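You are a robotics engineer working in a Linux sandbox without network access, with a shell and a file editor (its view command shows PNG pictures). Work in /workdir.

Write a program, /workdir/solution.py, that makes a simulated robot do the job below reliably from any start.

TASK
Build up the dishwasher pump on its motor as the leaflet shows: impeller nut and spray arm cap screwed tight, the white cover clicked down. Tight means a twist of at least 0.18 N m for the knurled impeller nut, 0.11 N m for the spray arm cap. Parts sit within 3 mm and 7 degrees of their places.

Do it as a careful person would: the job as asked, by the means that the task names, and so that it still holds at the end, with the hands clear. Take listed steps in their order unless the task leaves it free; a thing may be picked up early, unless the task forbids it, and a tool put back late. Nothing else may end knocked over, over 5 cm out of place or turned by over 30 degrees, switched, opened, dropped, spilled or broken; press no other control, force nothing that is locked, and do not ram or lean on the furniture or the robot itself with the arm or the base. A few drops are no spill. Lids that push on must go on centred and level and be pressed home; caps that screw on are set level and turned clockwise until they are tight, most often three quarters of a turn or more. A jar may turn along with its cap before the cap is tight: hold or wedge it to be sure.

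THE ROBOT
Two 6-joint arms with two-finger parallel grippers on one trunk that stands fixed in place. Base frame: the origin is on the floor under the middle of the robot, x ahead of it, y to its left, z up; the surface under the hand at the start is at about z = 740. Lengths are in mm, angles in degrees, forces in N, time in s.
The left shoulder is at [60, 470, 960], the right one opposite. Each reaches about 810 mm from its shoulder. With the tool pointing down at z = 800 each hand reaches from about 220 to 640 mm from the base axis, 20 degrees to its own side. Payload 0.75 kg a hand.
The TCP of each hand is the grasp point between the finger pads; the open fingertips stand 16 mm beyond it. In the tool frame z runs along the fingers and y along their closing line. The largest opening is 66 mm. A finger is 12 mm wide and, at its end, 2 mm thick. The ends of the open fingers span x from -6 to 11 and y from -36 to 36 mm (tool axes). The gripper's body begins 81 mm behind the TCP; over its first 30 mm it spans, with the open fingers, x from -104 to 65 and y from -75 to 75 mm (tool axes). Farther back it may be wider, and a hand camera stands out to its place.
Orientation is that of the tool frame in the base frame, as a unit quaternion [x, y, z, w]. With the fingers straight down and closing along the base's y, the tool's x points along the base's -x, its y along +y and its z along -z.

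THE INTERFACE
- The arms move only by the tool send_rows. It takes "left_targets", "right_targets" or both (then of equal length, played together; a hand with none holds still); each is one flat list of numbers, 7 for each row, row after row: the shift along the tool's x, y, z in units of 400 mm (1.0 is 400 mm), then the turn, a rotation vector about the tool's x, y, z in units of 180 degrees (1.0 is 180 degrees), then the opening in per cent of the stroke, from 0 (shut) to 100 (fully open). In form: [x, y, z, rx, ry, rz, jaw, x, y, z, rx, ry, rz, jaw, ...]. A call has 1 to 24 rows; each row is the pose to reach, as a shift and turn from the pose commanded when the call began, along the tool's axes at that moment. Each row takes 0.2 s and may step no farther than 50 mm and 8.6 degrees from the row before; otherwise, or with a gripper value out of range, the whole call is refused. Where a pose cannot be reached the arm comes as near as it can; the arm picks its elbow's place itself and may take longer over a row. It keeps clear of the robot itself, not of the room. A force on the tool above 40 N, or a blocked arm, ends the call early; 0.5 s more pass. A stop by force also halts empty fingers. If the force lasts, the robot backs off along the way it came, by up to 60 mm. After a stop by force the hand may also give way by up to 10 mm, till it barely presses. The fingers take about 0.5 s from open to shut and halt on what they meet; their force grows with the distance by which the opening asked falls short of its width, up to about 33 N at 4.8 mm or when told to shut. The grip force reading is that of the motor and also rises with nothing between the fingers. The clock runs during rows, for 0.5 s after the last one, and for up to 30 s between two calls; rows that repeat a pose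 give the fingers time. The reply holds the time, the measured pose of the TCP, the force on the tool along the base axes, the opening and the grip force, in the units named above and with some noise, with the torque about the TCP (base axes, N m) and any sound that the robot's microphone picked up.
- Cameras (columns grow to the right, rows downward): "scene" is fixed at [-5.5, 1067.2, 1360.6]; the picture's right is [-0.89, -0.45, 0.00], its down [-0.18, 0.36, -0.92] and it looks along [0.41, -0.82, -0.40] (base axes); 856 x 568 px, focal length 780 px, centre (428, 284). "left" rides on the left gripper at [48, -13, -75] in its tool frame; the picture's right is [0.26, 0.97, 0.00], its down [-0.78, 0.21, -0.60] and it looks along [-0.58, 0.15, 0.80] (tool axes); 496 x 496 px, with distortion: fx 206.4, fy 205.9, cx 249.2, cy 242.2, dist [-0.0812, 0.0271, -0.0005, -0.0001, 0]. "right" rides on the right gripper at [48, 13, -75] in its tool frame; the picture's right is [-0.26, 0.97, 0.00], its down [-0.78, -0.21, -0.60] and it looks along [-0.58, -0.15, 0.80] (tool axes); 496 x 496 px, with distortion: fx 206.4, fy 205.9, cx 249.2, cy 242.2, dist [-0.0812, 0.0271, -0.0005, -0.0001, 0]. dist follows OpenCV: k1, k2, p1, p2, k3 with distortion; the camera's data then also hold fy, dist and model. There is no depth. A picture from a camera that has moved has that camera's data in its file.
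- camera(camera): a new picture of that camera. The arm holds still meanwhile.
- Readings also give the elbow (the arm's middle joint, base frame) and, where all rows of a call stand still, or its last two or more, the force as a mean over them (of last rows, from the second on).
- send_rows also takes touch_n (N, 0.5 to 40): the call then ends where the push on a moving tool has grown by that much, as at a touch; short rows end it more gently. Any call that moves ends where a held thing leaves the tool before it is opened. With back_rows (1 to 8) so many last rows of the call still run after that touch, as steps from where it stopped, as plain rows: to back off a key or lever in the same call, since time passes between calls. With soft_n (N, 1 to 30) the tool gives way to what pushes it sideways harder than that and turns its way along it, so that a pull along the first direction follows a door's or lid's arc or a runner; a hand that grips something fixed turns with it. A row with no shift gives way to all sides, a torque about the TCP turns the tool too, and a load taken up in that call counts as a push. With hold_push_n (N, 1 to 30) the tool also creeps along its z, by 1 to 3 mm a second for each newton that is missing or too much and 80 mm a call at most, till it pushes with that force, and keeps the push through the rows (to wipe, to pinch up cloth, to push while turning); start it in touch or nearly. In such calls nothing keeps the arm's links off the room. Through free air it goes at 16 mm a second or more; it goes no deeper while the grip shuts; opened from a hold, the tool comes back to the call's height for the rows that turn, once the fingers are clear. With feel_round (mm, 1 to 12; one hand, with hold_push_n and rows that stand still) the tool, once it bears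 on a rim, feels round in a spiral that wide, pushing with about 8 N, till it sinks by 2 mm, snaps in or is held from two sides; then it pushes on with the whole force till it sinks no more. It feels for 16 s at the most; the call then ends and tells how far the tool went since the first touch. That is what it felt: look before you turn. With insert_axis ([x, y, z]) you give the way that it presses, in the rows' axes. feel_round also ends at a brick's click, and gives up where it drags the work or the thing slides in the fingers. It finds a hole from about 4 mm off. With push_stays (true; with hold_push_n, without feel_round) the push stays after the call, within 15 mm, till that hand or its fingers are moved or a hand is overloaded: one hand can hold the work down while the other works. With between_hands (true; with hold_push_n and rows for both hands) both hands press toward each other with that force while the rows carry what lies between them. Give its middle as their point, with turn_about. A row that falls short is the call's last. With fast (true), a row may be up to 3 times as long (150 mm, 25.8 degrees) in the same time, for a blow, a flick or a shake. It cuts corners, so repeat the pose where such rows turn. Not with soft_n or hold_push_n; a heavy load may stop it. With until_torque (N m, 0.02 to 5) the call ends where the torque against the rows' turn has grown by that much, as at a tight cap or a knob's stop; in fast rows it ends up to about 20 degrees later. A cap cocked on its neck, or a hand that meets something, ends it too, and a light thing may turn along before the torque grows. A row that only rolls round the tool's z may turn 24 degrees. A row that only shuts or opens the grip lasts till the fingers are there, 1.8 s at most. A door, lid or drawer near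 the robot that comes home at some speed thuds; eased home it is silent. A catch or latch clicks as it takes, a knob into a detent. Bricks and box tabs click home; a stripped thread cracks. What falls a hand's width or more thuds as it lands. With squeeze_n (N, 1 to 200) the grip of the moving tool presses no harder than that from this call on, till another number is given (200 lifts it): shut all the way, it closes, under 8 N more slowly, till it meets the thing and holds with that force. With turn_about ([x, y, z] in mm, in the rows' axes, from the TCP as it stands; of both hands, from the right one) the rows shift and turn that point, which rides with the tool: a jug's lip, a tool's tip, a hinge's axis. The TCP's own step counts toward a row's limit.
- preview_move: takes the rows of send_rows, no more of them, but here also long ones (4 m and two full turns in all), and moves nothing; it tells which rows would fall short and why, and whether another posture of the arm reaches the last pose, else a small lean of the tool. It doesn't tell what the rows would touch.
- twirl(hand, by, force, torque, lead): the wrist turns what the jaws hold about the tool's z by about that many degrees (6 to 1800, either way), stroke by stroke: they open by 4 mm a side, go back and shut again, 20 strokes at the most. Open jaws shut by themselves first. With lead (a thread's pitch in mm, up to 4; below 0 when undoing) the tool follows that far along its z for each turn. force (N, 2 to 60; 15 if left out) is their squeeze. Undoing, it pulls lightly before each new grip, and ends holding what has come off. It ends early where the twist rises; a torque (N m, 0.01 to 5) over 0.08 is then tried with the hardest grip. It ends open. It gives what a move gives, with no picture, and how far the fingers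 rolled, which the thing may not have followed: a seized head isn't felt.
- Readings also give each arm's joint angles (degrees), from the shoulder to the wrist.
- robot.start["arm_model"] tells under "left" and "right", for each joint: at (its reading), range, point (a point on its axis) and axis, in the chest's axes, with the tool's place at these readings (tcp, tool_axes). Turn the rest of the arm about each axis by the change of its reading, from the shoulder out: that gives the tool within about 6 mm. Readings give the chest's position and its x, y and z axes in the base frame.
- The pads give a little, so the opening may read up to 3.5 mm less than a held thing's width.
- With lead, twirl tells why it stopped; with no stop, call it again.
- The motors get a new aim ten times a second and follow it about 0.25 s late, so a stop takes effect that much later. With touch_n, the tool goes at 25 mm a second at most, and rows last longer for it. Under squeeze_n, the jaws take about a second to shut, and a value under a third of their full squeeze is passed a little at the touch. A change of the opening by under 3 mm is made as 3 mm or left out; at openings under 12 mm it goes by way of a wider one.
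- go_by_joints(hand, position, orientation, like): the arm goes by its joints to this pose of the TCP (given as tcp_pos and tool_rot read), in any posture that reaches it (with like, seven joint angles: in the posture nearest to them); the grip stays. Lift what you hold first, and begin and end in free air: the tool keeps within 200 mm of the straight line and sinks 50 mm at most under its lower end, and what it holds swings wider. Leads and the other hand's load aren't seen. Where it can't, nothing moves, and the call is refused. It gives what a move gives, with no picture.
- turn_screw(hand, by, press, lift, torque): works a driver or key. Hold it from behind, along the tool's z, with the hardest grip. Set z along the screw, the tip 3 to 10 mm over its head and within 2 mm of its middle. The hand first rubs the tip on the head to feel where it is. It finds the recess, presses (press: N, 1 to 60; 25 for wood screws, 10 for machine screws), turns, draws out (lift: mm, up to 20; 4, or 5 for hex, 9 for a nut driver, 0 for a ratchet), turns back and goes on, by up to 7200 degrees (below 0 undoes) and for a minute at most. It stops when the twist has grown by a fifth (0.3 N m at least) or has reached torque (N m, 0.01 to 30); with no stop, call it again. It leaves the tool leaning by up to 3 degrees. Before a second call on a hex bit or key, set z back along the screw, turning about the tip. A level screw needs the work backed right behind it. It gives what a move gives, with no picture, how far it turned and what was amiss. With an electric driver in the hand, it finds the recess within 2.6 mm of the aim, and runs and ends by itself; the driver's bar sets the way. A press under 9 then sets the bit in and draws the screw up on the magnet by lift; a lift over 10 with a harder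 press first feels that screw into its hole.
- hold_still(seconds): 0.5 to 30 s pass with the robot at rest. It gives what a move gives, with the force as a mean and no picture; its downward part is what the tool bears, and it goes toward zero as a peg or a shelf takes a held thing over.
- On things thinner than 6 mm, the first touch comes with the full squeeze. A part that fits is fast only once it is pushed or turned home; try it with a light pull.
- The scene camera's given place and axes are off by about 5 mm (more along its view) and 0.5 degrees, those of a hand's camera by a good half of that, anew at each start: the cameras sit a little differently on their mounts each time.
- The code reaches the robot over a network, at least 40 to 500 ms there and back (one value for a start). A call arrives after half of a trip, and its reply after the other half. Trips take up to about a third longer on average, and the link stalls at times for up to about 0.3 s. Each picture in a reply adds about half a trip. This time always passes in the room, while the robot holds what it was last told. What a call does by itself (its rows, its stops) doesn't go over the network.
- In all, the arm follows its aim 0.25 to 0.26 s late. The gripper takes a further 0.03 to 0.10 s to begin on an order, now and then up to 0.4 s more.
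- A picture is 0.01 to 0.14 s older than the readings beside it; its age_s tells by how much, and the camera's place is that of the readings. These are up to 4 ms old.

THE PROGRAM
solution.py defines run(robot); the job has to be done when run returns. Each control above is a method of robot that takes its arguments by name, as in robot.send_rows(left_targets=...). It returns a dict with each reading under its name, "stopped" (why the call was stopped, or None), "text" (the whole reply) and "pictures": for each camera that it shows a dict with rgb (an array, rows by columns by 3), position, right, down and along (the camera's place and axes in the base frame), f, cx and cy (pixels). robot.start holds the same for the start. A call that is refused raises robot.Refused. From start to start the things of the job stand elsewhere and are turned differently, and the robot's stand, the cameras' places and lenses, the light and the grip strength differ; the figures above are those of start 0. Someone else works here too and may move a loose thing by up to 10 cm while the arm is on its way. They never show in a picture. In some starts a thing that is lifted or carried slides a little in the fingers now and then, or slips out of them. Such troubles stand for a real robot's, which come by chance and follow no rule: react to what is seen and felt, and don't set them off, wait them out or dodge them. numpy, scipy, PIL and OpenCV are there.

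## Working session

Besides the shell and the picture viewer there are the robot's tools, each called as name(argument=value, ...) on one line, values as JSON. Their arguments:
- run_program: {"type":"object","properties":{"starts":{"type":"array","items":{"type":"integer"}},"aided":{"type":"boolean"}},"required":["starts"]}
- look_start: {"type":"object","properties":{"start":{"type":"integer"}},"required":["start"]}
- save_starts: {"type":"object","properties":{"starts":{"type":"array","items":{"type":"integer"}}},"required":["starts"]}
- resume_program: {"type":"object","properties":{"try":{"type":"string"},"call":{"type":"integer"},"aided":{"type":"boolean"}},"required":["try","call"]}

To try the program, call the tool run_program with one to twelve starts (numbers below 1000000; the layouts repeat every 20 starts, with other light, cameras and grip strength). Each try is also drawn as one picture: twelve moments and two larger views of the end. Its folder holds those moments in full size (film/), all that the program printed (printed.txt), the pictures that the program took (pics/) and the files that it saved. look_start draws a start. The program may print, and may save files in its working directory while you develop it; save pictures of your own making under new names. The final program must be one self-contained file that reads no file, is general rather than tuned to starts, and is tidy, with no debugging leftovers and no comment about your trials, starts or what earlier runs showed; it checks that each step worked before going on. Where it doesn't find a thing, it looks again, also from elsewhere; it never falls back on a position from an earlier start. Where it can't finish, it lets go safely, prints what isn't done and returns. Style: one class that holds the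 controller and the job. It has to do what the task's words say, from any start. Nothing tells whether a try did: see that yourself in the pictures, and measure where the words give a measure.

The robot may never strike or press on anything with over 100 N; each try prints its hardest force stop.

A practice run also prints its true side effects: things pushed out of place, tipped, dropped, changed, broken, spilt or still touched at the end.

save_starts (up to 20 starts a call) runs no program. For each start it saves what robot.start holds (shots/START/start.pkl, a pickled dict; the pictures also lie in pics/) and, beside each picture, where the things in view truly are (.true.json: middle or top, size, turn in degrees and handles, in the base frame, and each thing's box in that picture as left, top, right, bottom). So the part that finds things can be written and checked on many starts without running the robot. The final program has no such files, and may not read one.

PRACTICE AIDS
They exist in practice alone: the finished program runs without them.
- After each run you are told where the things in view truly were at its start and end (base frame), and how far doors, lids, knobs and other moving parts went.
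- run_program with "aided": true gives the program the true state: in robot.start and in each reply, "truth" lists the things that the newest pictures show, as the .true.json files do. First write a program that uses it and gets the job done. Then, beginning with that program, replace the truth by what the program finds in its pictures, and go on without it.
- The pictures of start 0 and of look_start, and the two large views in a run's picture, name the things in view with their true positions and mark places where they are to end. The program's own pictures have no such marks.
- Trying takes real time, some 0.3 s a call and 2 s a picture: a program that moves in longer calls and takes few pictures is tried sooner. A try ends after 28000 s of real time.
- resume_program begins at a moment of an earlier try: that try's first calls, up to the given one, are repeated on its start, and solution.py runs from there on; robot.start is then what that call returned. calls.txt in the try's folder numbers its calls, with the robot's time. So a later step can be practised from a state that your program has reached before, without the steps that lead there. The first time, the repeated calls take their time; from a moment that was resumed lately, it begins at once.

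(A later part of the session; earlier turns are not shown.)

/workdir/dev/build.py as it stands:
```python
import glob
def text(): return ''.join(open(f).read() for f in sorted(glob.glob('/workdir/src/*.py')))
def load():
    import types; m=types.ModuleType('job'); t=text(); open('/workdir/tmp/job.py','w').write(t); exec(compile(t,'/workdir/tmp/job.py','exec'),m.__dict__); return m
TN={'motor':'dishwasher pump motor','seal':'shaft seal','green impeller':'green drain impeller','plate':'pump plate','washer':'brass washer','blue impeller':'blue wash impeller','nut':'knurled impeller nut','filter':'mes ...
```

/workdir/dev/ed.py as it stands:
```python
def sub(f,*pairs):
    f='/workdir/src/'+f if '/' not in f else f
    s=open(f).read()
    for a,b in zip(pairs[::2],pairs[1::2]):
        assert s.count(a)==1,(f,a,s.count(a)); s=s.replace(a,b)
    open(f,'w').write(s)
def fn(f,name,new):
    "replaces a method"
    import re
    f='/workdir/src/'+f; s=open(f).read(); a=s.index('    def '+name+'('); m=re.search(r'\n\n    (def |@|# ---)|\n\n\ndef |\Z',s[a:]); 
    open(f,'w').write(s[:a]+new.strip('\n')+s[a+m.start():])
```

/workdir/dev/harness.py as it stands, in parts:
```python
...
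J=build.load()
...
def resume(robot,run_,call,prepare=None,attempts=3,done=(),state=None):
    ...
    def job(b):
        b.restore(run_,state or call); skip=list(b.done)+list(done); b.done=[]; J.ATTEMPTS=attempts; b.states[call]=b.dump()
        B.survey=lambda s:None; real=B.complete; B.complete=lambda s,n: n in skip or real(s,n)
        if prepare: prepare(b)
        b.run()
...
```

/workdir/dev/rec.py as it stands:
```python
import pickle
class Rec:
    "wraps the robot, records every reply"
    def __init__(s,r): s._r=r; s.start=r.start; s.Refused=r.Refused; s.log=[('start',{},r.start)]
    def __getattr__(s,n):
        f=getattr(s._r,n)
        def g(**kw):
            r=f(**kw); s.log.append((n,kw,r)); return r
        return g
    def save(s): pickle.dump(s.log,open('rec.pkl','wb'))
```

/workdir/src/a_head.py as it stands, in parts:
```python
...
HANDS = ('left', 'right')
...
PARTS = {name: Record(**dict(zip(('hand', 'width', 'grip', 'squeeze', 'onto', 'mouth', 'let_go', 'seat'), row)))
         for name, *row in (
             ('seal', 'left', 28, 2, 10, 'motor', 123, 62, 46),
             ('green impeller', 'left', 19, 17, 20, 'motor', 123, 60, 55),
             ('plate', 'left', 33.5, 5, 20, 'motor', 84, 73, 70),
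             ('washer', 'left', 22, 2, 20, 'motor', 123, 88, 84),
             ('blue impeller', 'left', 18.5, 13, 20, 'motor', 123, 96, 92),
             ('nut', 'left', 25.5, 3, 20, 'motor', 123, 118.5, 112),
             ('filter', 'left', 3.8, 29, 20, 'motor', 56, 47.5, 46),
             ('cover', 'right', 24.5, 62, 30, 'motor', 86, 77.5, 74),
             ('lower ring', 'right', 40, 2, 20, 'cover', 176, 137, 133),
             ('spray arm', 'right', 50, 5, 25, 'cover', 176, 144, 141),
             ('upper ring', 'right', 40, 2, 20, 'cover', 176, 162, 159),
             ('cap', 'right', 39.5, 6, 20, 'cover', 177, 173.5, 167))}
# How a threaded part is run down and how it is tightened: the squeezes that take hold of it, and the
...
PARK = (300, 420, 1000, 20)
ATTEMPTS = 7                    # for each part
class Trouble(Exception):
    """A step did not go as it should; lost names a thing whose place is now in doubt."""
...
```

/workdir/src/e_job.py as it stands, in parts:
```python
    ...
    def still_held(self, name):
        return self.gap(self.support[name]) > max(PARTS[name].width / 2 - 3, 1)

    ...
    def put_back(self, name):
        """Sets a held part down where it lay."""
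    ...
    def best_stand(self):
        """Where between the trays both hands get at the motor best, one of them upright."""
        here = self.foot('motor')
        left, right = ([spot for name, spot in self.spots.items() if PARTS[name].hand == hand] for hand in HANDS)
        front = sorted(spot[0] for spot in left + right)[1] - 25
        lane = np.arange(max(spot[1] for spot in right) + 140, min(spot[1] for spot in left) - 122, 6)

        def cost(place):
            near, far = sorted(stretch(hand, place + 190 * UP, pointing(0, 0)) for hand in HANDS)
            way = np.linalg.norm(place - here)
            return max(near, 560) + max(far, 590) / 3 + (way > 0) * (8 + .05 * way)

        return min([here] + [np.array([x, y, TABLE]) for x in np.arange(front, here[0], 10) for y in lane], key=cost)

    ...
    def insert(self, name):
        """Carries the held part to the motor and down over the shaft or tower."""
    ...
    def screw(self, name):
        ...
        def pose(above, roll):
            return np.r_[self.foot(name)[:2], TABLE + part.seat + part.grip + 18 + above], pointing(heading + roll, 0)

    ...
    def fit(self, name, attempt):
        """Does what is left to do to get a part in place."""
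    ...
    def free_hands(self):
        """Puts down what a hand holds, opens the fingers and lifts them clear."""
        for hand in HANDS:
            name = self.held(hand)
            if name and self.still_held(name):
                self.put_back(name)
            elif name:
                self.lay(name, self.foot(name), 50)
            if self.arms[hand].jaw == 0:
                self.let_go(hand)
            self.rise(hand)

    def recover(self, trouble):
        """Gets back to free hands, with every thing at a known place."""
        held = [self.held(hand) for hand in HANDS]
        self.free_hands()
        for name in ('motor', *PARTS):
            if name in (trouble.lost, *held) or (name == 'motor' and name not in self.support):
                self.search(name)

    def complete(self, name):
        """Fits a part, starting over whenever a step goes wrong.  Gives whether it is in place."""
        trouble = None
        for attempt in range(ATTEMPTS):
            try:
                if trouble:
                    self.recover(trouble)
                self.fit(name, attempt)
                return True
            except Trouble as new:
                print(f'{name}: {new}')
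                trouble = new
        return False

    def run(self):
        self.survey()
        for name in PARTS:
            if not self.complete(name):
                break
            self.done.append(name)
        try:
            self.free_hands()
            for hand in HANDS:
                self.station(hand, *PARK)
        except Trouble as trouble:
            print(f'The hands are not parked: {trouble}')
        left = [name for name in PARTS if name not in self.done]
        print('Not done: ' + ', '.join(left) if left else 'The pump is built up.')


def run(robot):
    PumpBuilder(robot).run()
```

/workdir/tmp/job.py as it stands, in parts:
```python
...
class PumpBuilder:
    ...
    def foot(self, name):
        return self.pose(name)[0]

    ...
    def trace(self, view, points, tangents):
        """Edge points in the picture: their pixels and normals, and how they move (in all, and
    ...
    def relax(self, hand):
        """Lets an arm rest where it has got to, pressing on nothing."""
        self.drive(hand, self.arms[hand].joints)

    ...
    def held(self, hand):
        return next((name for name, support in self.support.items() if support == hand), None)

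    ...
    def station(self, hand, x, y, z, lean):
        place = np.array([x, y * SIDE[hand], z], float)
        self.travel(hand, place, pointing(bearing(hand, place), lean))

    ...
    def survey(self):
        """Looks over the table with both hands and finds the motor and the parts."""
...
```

View /workdir/tmp/s.png

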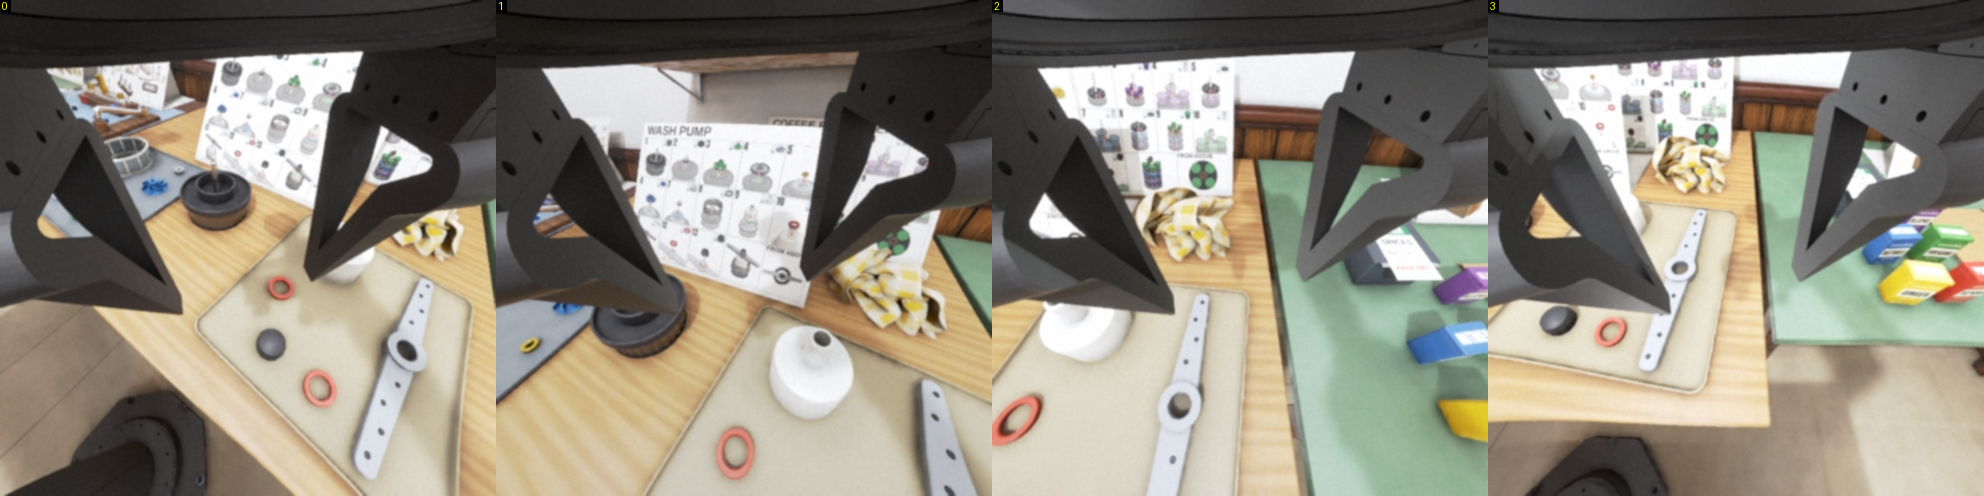

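```bash
cd /workdir/dev; python - <<'E'
from ed import *
sub('a_head.py',"('seal', 'left', 28, 2,","('seal', 'left', 28, 1,","('washer', 'left', 22, 2,","('washer', 'left', 22, .5,",
"('nut', 'left', 25.5, 3,","('nut', 'left', 25.5, 2,","('lower ring', 'right', 40, 2,","('lower ring', 'right', 40, .5,","('upper ring', 'right', 40, 2,","('upper ring', 'right', 40, .5,",
"('spray arm', 'right', 50, 5,","('spray arm', 'right', 50, 4,","('cap', 'right', 39.5, 6,","('cap', 'right', 39.5, 4,")
sub('e_job.py',"TABLE + part.seat + part.grip + 18 + above]","TABLE + part.seat + part.grip + 19.5 + above]",
"return self.gap(self.support[name]) > max(PARTS[name].width / 2 - 3, 1)","return self.gap(self.support[name]) > max(PARTS[name].width - 5.5, 1)",
"""            name = self.held(hand)
            if name and self.still_held(name):
                self.put_back(name)
            elif name:
                self.lay(name, self.foot(name), 50)
""","""            name = self.held(hand)
            if name:
                self.relax(hand)
                if self.still_held(name):
                    self.put_back(name)
                else:
                    self.lay(name, self.foot(name), 50)
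""",
"""        left, right = ([spot for name, spot in self.spots.items() if PARTS[name].hand == hand] for hand in HANDS)
        front = sorted(spot[0] for spot in left + right)[1] - 25
        lane = np.arange(max(spot[1] for spot in right) + 140, min(spot[1] for spot in left) - 122, 6)
""","""        left, right = ([spot[1] for name, spot in self.spots.items() if PARTS[name].hand == hand] for hand in HANDS)
        if len(left) < 3 or len(right) < 3:
            return here
        front = sorted(spot[0] for spot in self.spots.values())[1] - 25
        lane = np.arange(max(right) + 140, min(left) - 122, 6)
""")
fn('e_job.py','complete','''
    def complete(self, name):
        """Fits a part, starting over whenever a step goes wrong."""
        trouble = None
        for attempt in range(ATTEMPTS):
            try:
                if trouble:
                    self.recover(trouble)
                self.fit(name, attempt)
                return self.done.append(name)
            except Trouble as new:
                print(f'{name}: {new}')
                trouble = new
        raise Trouble(f'the {name} could not be fitted')
''')
fn('e_job.py','run','''
    def run(self):
        try:
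            self.survey()
            for name in PARTS:
                self.complete(name)
        except Trouble as trouble:
            print(f'Giving up: {trouble}')
        try:
            self.free_hands()
            for hand in HANDS:
                self.station(hand, *PARK)
        except Trouble as trouble:
            print(f'The hands are not parked: {trouble}')
        left = [name for name in PARTS if name not in self.done]
        print('Not done: ' + ', '.join(left) if left else 'The pump is built up.')
''')
sub('/workdir/dev/harness.py',"B.complete=lambda s,n: n in skip or real(s,n)","B.complete=lambda s,n: s.done.append(n) if n in skip else real(s,n)")
E
cd ..; cat > solution.py <<'E'
import sys; sys.path.insert(0,'/workdir/dev'); import harness
harness.J.ATTEMPTS=4
from harness import run
E
cat > dev/sum.sh <<'E'
#!/bin/bash
# headline of runs: troubles with context, screw strokes
for d in "$@"; do echo "== $d"; f=/workdir/runs/$d/trace.txt; grep -E 'drag|TROUBLE|found|centre_cover|put_back|pop|SHIFT|thud|crack|search' $f | sed 's/; the commanded pose is now the measured on.\?//' | cut -c1-130; grep stroke $f | sed -E 's/.*stroke (-?[0-9]+) .*yaw (.*)/\1:\2/; s/\.0$//; s/:None//' | tr '\n' ' '; echo; done
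E
```

```text
(no output)
```

run_program(starts=[44,51], aided=true)

```text
start 44: the program ran to its end; ended at 947 s after 930 calls; force stops 0; side effects: none; picture: runs/050_start44/film.png
truly, at the start (base frame, mm): dishwasher pump motor middle [585.0, 112.0, 801.0], turned -6.0 degrees; shaft seal middle [416.0, 272.0, 748.0], turned -90.0 degrees; green drain impeller middle [426.0, 352.0, 758.0], turned -90.0 degrees; pump plate middle [455.0, 493.0, 750.0], turned 69.0 degrees; brass washer middle [486.0, 272.0, 748.0], turned -90.0 degrees; blue wash impeller middle [571.0, 302.0, 754.0], turned -90.0 degrees; mesh filter middle [628.0, 461.0, 766.0], turned 161.0 degrees; red bearing ring middle [493.0, -86.0, 748.0], turned -88.0 degrees; red bearing ring middle [495.0, -161.0, 748.0], turned -88.0 degrees; spray arm middle [528.0, -270.0, 753.0], turned 2.0 degrees; knurled impeller nut middle [651.0, 302.0, 750.0], turned -90.0 degrees; pump cover middle [604.0, -123.0, 795.0], turned -88.0 degrees; spray arm cap middle [414.0, -128.0, 757.0], turned -88.0 degrees; wide pump tray middle [531.0, 387.0, 746.0], turned -90.0 degrees; spray arm tray middle [526.0, -185.0, 746.0], turned -88.0 degrees
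truly, at the end (base frame, mm): dishwasher pump motor middle [397.0, 56.0, 801.0], turned 48.0 degrees; mesh filter middle [398.0, 55.0, 809.0], turned 109.0 degrees; red bearing ring middle [397.0, 56.0, 902.0], turned -73.0 degrees; red bearing ring middle [397.0, 56.0, 876.0], turned -67.0 degrees; spray arm middle [397.0, 56.0, 889.0], turned 15.0 degrees; pump cover middle [397.0, 56.0, 865.0], turned -64.0 degrees; spray arm cap middle [397.0, 56.0, 920.0], turned -75.0 degrees; wide pump tray middle [532.0, 387.0, 746.0], turned -90.0 degrees; ginger tin middle [485.0, -635.0, 778.0], turned -95.0 degrees; nutmeg tin middle [565.0, -635.0, 778.0], turned -84.0 degrees; spray arm tray middle [526.0, -185.0, 746.0], turned -88.0 degrees
334 nut: the nut is not where it was
The pump is built up.
calls 931 clock 946.5 cpu 40

start 51: the program ran to its end; ended at 1191 s after 882 calls; force stops 0; side effects: none; picture: runs/050_start51/film.png
truly, at the start (base frame, mm): dishwasher pump motor middle [530.0, -111.0, 801.0], turned -76.0 degrees; shaft seal middle [362.0, 51.0, 748.0], turned -90.0 degrees; green drain impeller middle [425.0, 131.0, 758.0], turned 130.0 degrees; pump plate middle [364.0, 248.0, 750.0], turned 57.0 degrees; brass washer middle [432.0, 51.0, 748.0], turned -90.0 degrees; blue wash impeller middle [517.0, 81.0, 754.0], turned -90.0 degrees; mesh filter middle [546.0, 232.0, 766.0], turned -90.0 degrees; red bearing ring middle [450.0, -295.0, 748.0], turned -90.0 degrees; red bearing ring middle [386.0, -406.0, 748.0], turned 164.0 degrees; spray arm middle [478.0, -481.0, 753.0], turned 0.0 degrees; knurled impeller nut middle [597.0, 82.0, 750.0], turned -90.0 degrees; pump cover middle [559.0, -336.0,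 795.0], turned -90.0 degrees; spray arm cap middle [369.0, -335.0, 757.0], turned -90.0 degrees; wide pump tray middle [477.0, 166.0, 746.0], turned -90.0 degrees; spray arm tray middle [479.0, -396.0, 746.0], turned -90.0 degrees
truly, at the end (base frame, mm): dishwasher pump motor middle [345.0, -72.0, 801.0], turned -137.0 degrees; pump plate middle [345.0, -72.0, 816.0], turned 31.0 degrees; blue wash impeller middle [345.0, -72.0, 842.0], turned -113.0 degrees; mesh filter middle [346.0, -73.0, 809.0], turned -126.0 degrees; red bearing ring middle [345.0, -73.0, 876.0], turned -60.0 degrees; red bearing ring middle [345.0, -72.0, 902.0], turned -138.0 degrees; spray arm middle [345.0, -72.0, 889.0], turned 16.0 degrees; knurled impeller nut middle [345.0, -72.0, 858.0], turned -131.0 degrees; pump cover middle [345.0, -72.0, 865.0], turned -51.0 degrees; spray arm cap middle [345.0, -72.0, 920.0], turned -74.0 degrees; spray arm tray middle [479.0, -396.0, 746.0], turned -90.0 degrees; wide pump tray middle [477.0, 166.0, 746.0], turned -90.0 degrees
The pump is built up.
calls 883 clock 1191.0 cpu 38
```

```bash
cd /workdir; dev/sum.sh 050_start44 050_start51
```

```text
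== 050_start44
[28] drag [587.5 109.  740. ] -> [393.9  57.3 740. ]
[124]   0.9 -1.0 64.0 t3.0 (-1 0 65 t0) .42 m.65 g27.3 Fz2 ->62 SHIFT[-0.2 -0.3  0.8]0.30>0.42
[272]   -0.1 0.1 86.8 t3.1 (-1 0 85 t0) .70 m.71 g21.0 Fz1 ->88 SHIFT[0.1 0.  0.1]0.61>0.71
[334] TROUBLE the nut is not where it was
[337] search nut
[341] found 218.3 287.4 6.2 t1.1 (217 287 4 t0)
[378]   -1.0 0.8 123.5 t2.9 (-1 -1 120 t2) .66 m.83 g25.1 Fz1 ->126 SHIFT[-0.2  0.5 -1.6]0.38>0.66
[384]   0.1 -0.8 124.0 t7.1 (1 -2 119 t7) .72 m.84 g24.9 Fz3 ->121 SHIFT[-0.7  0.8 -0.5]0.40>0.72
[386]   -0.6 0.7 122.5 t5.3 (0 0 118 t6) .62 m.80 g24.6 Fz1 ->119 SHIFT[-0.8  1.3  0.3]0.05>0.61
[388]   -0.7 0.8 121.3 t1.0 (0 0 119 t0) .69 m.83 g24.6 Fz3 ->118 SHIFT[-0.5  0.5 -0.5]0.50>0.69
[396]   -0.8 0.8 121.5 t0.3 (0 0 119 t0) .68 m.82 g24.4 Fz8 ->121 SHIFT[-0.2  0.5 -0.3]0.44>0.68
[558]   0.5 -1.3 55.3 t0.5 (1 -1 54 t0) .74 m.60 g2.4 Fz1 ->54 SHIFT[-0.2  0.5  0.3]0.55>0.75
[560]   0.0 0.4 47.6 t0.7 (1 0 47 t0) .58 m.60 g2.4 Fz-1 ->49 SHIFT[-0.4  0.2 -0.7]0.48>0.59
287:-114 287:-35 287:35 288:113 287:-174 287:-96 288:-24 199:144 38:141 1:140 4:140 1:140 287:-1 287:88 288:163 225:-63 4:-67 5:-72 4:-75 0:-75 
== 050_start51
[28] drag [ 529.6 -114.1  740. ] -> [341.6 -79.  740. ]
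[112]   0.7 -0.8 128.8 t1.6 (-1 0 130 t1) .54 m.74 g25.9 Fz-0 ->132 SHIFT[ 0.5 -0.9 -1.4]0.44>0.55
[118]   -0.0 0.6 115.7 t4.0 (-1 1 113 t8) .50 m.74 g26.2 Fz2 ->116 SHIFT[-0.5  0.6  1.3]0.29>0.50
[170]   0.5 -0.3 58.9 t1.3 (0 0 57 t0) .53 m.60 g18.9 Fz1 ->60 SHIFT[ 0.4 -0.4  0.6]0.35>0.53
[531]   -0.2 0.7 50.0 t0.2 (0 1 48 t1) .63 m.52 g2.6 Fz1 ->49 SHIFT[-0.3  0.3  0.6]0.52>0.62
287:-43 287:39 287:110 288:-172 288:-100 287:-21 287:50 188:-129 9:-129 5:-130 10:-131 2:-131 288:14 287:97 287:168 238:-60 9:-69 5:-74 1:-74 1:-74 
```

```bash
cd /workdir && wc -l src/*.py && cat dev/build.py && cat dev/harness.py && cat dev/sum.sh
```

```text
  234 src/a_head.py
  131 src/b_model.py
  374 src/c_vision.py
  195 src/d_motion.py
  442 src/e_job.py
 1376 total
import glob
def text(): return ''.join(open(f).read() for f in sorted(glob.glob('/workdir/src/*.py')))
def load():
    import types; m=types.ModuleType('job'); t=text(); open('/workdir/tmp/job.py','w').write(t); exec(compile(t,'/workdir/tmp/job.py','exec'),m.__dict__); return m
TN={'motor':'dishwasher pump motor','seal':'shaft seal','green impeller':'green drain impeller','plate':'pump plate','washer':'brass washer','blue impeller':'blue wash impeller','nut':'knurled impeller nut','filter':'mesh filter','cover':'pump cover','lower ring':'red bearing ring','upper ring':'red bearing ring','spray arm':'spray arm','cap':'spray arm cap'}
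"practice harness: logs, compares with the truth where there is one"
import sys, pickle, traceback, time; sys.path[:0]=['/workdir/dev']
import numpy as np, build
from build import TN
from rec import Rec
np.set_printoptions(precision=1,suppress=True,linewidth=200)
J=build.load()
class B(J.PumpBuilder):
    out=None; verbose=False
    def say(s,*a): print(f"[{len(s.robot.log)-1}]",*a,file=s.out,flush=True)
    def truth(s,name):
        T=[t for t in (s.robot.log[-1][2].get('truth') or []) if t['name']==TN[name]]
        if not T: return None
        return min(T,key=lambda t:np.linalg.norm(np.r_[t['centre'][:2],t['foot_top_z'][0]]-s.foot(name)))
    def show(s,name,hand='left'):
        if name not in s.support: return name+' lost'
        p,R=s.pose(name); m=s.foot('motor') if 'motor' in s.support else np.zeros(3); t=s.truth(name); tm=s.truth('motor') if 'motor' in s.support else None
        if name=='motor': m=np.zeros(3); tm=dict(centre=[0,0])
        o="%.1f %.1f %.1f t%.1f"%(*(p-m)[:2],p[2]-740,np.degrees(np.arccos(R[2,2])))
        if t and tm: o+=f" ({t['centre'][0]-tm['centre'][0]:.0f} {t['centre'][1]-tm['centre'][1]:.0f} {t['foot_top_z'][0]-740:.0f} t{t['tilt']})"
        return o
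    def picture(s,hand):
        s.flush(); v=super().picture(hand); v.call=len(s.robot.log)-1; s.pending=v; return v
    def flush(s):
        v=s.pending; s.pending=None
        if v is None or not s.cur or s.cur not in s.support: return
        f=lambda n:('%.2f'%s.fit_of(v,n))[1:] if n in s.support else '-'
        s.say(' ',s.show(s.cur),f(s.cur),'m'+f(s.landmark('motor')),'g%.1f'%s.gap(v.hand),'Fz%.0f'%s.reply[v.hand+'_contact_force'][2],*s.notes); s.notes=[]
        s.snaps[v.call]=(s.state.copy(),dict(s.support),dict(s.attitude),v.hand,v.joints,v.gap,s.cur)
    def follow(s,view,name):
        p=s.foot(name); f0=s.fit_of(view,name); f=super().follow(view,name)
        if (p!=s.foot(name)).any(): s.notes.append(f'SHIFT{s.foot(name)-p}{f0:.2f}>{f:.2f}')
        return f
    def call(s,control,**k):
        s.flush(); r=super().call(control,**k); h=[l for l in s.reply['text'].splitlines() if 'heard' in l or 'short' in l or 'reach' in l]
        if r or h: s.say('  STOP',(r or '')[:110],h)
        s.states[len(s.robot.log)-1]=s.dump()
        if s.verbose and s.cur:
            hd=k.get('hand') or ('left' if 'left_targets' in k else 'right'); t=s.truth(s.cur); s.say('      ',control[:4],s.reply[hd+'_tcp_pos'],s.reply[hd+'_contact_force'],s.reply[hd+'_wrist_torque'],s.gap(hd),t and (t['centre'],t['foot_top_z'],t['tilt'],t['yaw']))
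        return r
    def send(s,hand,rolls,**k):
        q=s.arms[hand].joints[5]; r=super().send(hand,rolls,**k)
        if 'until_torque' in k: s.say('   stroke',round(s.arms[hand].joints[5]-q),'T',s.reply[hand+'_wrist_torque'],'F',s.reply[hand+'_contact_force'],s.tool(hand)[0]-s.foot('motor'),'gap',s.gap(hand),'yaw',(s.truth(s.cur) or {}).get('yaw'))
        elif k: s.say('   shut',s.gap(hand),'tool miss',s.tool(hand)[0]-s.goal,'F',s.reply[hand+'_contact_force'])
        return r
    def move(s,hand,place,axes,**k):
        s.goal=place; super().move(hand,place,axes,**k); s.misses.append((len(s.robot.log)-1,hand,k,(s.tool(hand)[0]-place)@J.turn([0,0,J.bearing(hand,place)]),s.arms[hand].trim.copy(),J.stretch(hand,place,axes)))
    def dump(s):
        d={k:v for k,v in s.__dict__.items() if k not in('robot','reply','out','snaps','states','last_view','arms','misses','pending','notes')}
        d['arms']={h:{k:(None if k=='last_view' else v) for k,v in vars(a).items()} for h,a in s.arms.items()}
        return pickle.dumps(d)
    def restore(s,run,call):
        d=pickle.loads(pickle.load(open(f'/workdir/runs/{run}/dbg.pkl','rb'))['states'][call]); d['arms']={h:J.Record(**a) for h,a in d['arms'].items()}; s.__dict__.update(d)
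def traced(name):
    def f(s,*a,**k):
        s.flush()
        if name=='lower': s.notes.append(f'->{a[1]:.0f}')
        elif name in('bring_motor','best_stand') or name=='click_down' and s.clicked: pass
        elif name=='close_on': s.say(name,a[0],'head %.0f lean %.0f'%(a[4],a[5]))
        elif name not in('cover_offset','let_go','insert','fit','recover'): s.say(name,*[x if not isinstance(x,float) else round(x,1) for x in a if isinstance(x,(str,int,float))])
        if name in('pick','screw'): s.cur=a[0]
        if name in('centre_cover','click_down'): s.cur='cover'
        if name=='search' or name=='close_on' and s.cur!='cover': s.cur=a[name=='close_on']
        try: r=getattr(J.PumpBuilder,name)(s,*a,**k)
        except J.Trouble as e:
            if not hasattr(e,'said'): e.said=1; s.flush(); s.say('TROUBLE',e); print(len(s.robot.log)-1,end=' ')
            raise
        s.flush()
        if name=='roll': s.say('   q6',s.arms[a[0]].joints[5].round(),s.reply[a[0]+'_wrist_torque'],s.reply[a[0]+'_contact_force'],s.tool(a[0])[0]-s.foot('motor'),s.show(s.cur))
        if name=='best_stand' and np.linalg.norm(r-s.foot('motor'))>8: s.say('drag',s.foot('motor'),'->',r)
        if name in('centre_cover','press_cover'): s.say('   cover',s.show('cover'))
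        if name=='search': s.say('found',s.show(a[0]))
        if name=='pick' and a[0]=='spray arm': s.say('blade',s.blade)
        return r
    setattr(B,name,f)
for n in 'survey search close_on pick let_go best_stand bring_motor insert lower check_seat press_cover click_down centre_cover screw roll put_back recover fit'.split():
    if hasattr(J.PumpBuilder,n): traced(n)
def make(robot,call=None):
    r=Rec(robot)
    if call is None: b=B(r)
    else: r.log=[('-',{},{})]*call+r.log; b=B.__new__(B); b.robot=r; b.reply=r.start
    b.out=open('trace.txt','w'); b.cur=None; b.snaps={}; b.pending=None; b.notes=[]; b.misses=[]; b.states={}; return b
def finish(b):
    b.flush(); b.robot.save(); pickle.dump(dict(snaps=b.snaps,misses=b.misses,states=b.states,mounts={h:a.mount for h,a in b.arms.items()}),open('dbg.pkl','wb')); print('calls',len(b.robot.log),'clock',b.reply['clock'],'cpu',round(time.process_time()))
def run(robot,job=None,call=None):
    b=make(robot,call)
    try: (job or B.run)(b)
    except J.Trouble: pass
    except Exception: print(traceback.format_exc()[-900:])
    finally: finish(b)

def resume(robot,run_,call,prepare=None,attempts=3,done=(),state=None):
    "goes on with the job from the belief that an earlier try had after that call"
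    def job(b):
        b.restore(run_,state or call); skip=list(b.done)+list(done); b.done=[]; J.ATTEMPTS=attempts; b.states[call]=b.dump()
        B.survey=lambda s:None; real=B.complete; B.complete=lambda s,n: s.done.append(n) if n in skip else real(s,n)
        if prepare: prepare(b)
        b.run()
    run(robot,job,call)
#!/bin/bash
# headline of runs: troubles with context, screw strokes
for d in "$@"; do echo "== $d"; f=/workdir/runs/$d/trace.txt; grep -E 'drag|TROUBLE|found|centre_cover|put_back|pop|SHIFT|thud|crack|search' $f | sed 's/; the commanded pose is now the measured on.\?//' | cut -c1-130; grep stroke $f | sed -E 's/.*stroke (-?[0-9]+) .*yaw (.*)/\1:\2/; s/\.0$//; s/:None//' | tr '\n' ' '; echo; done
```

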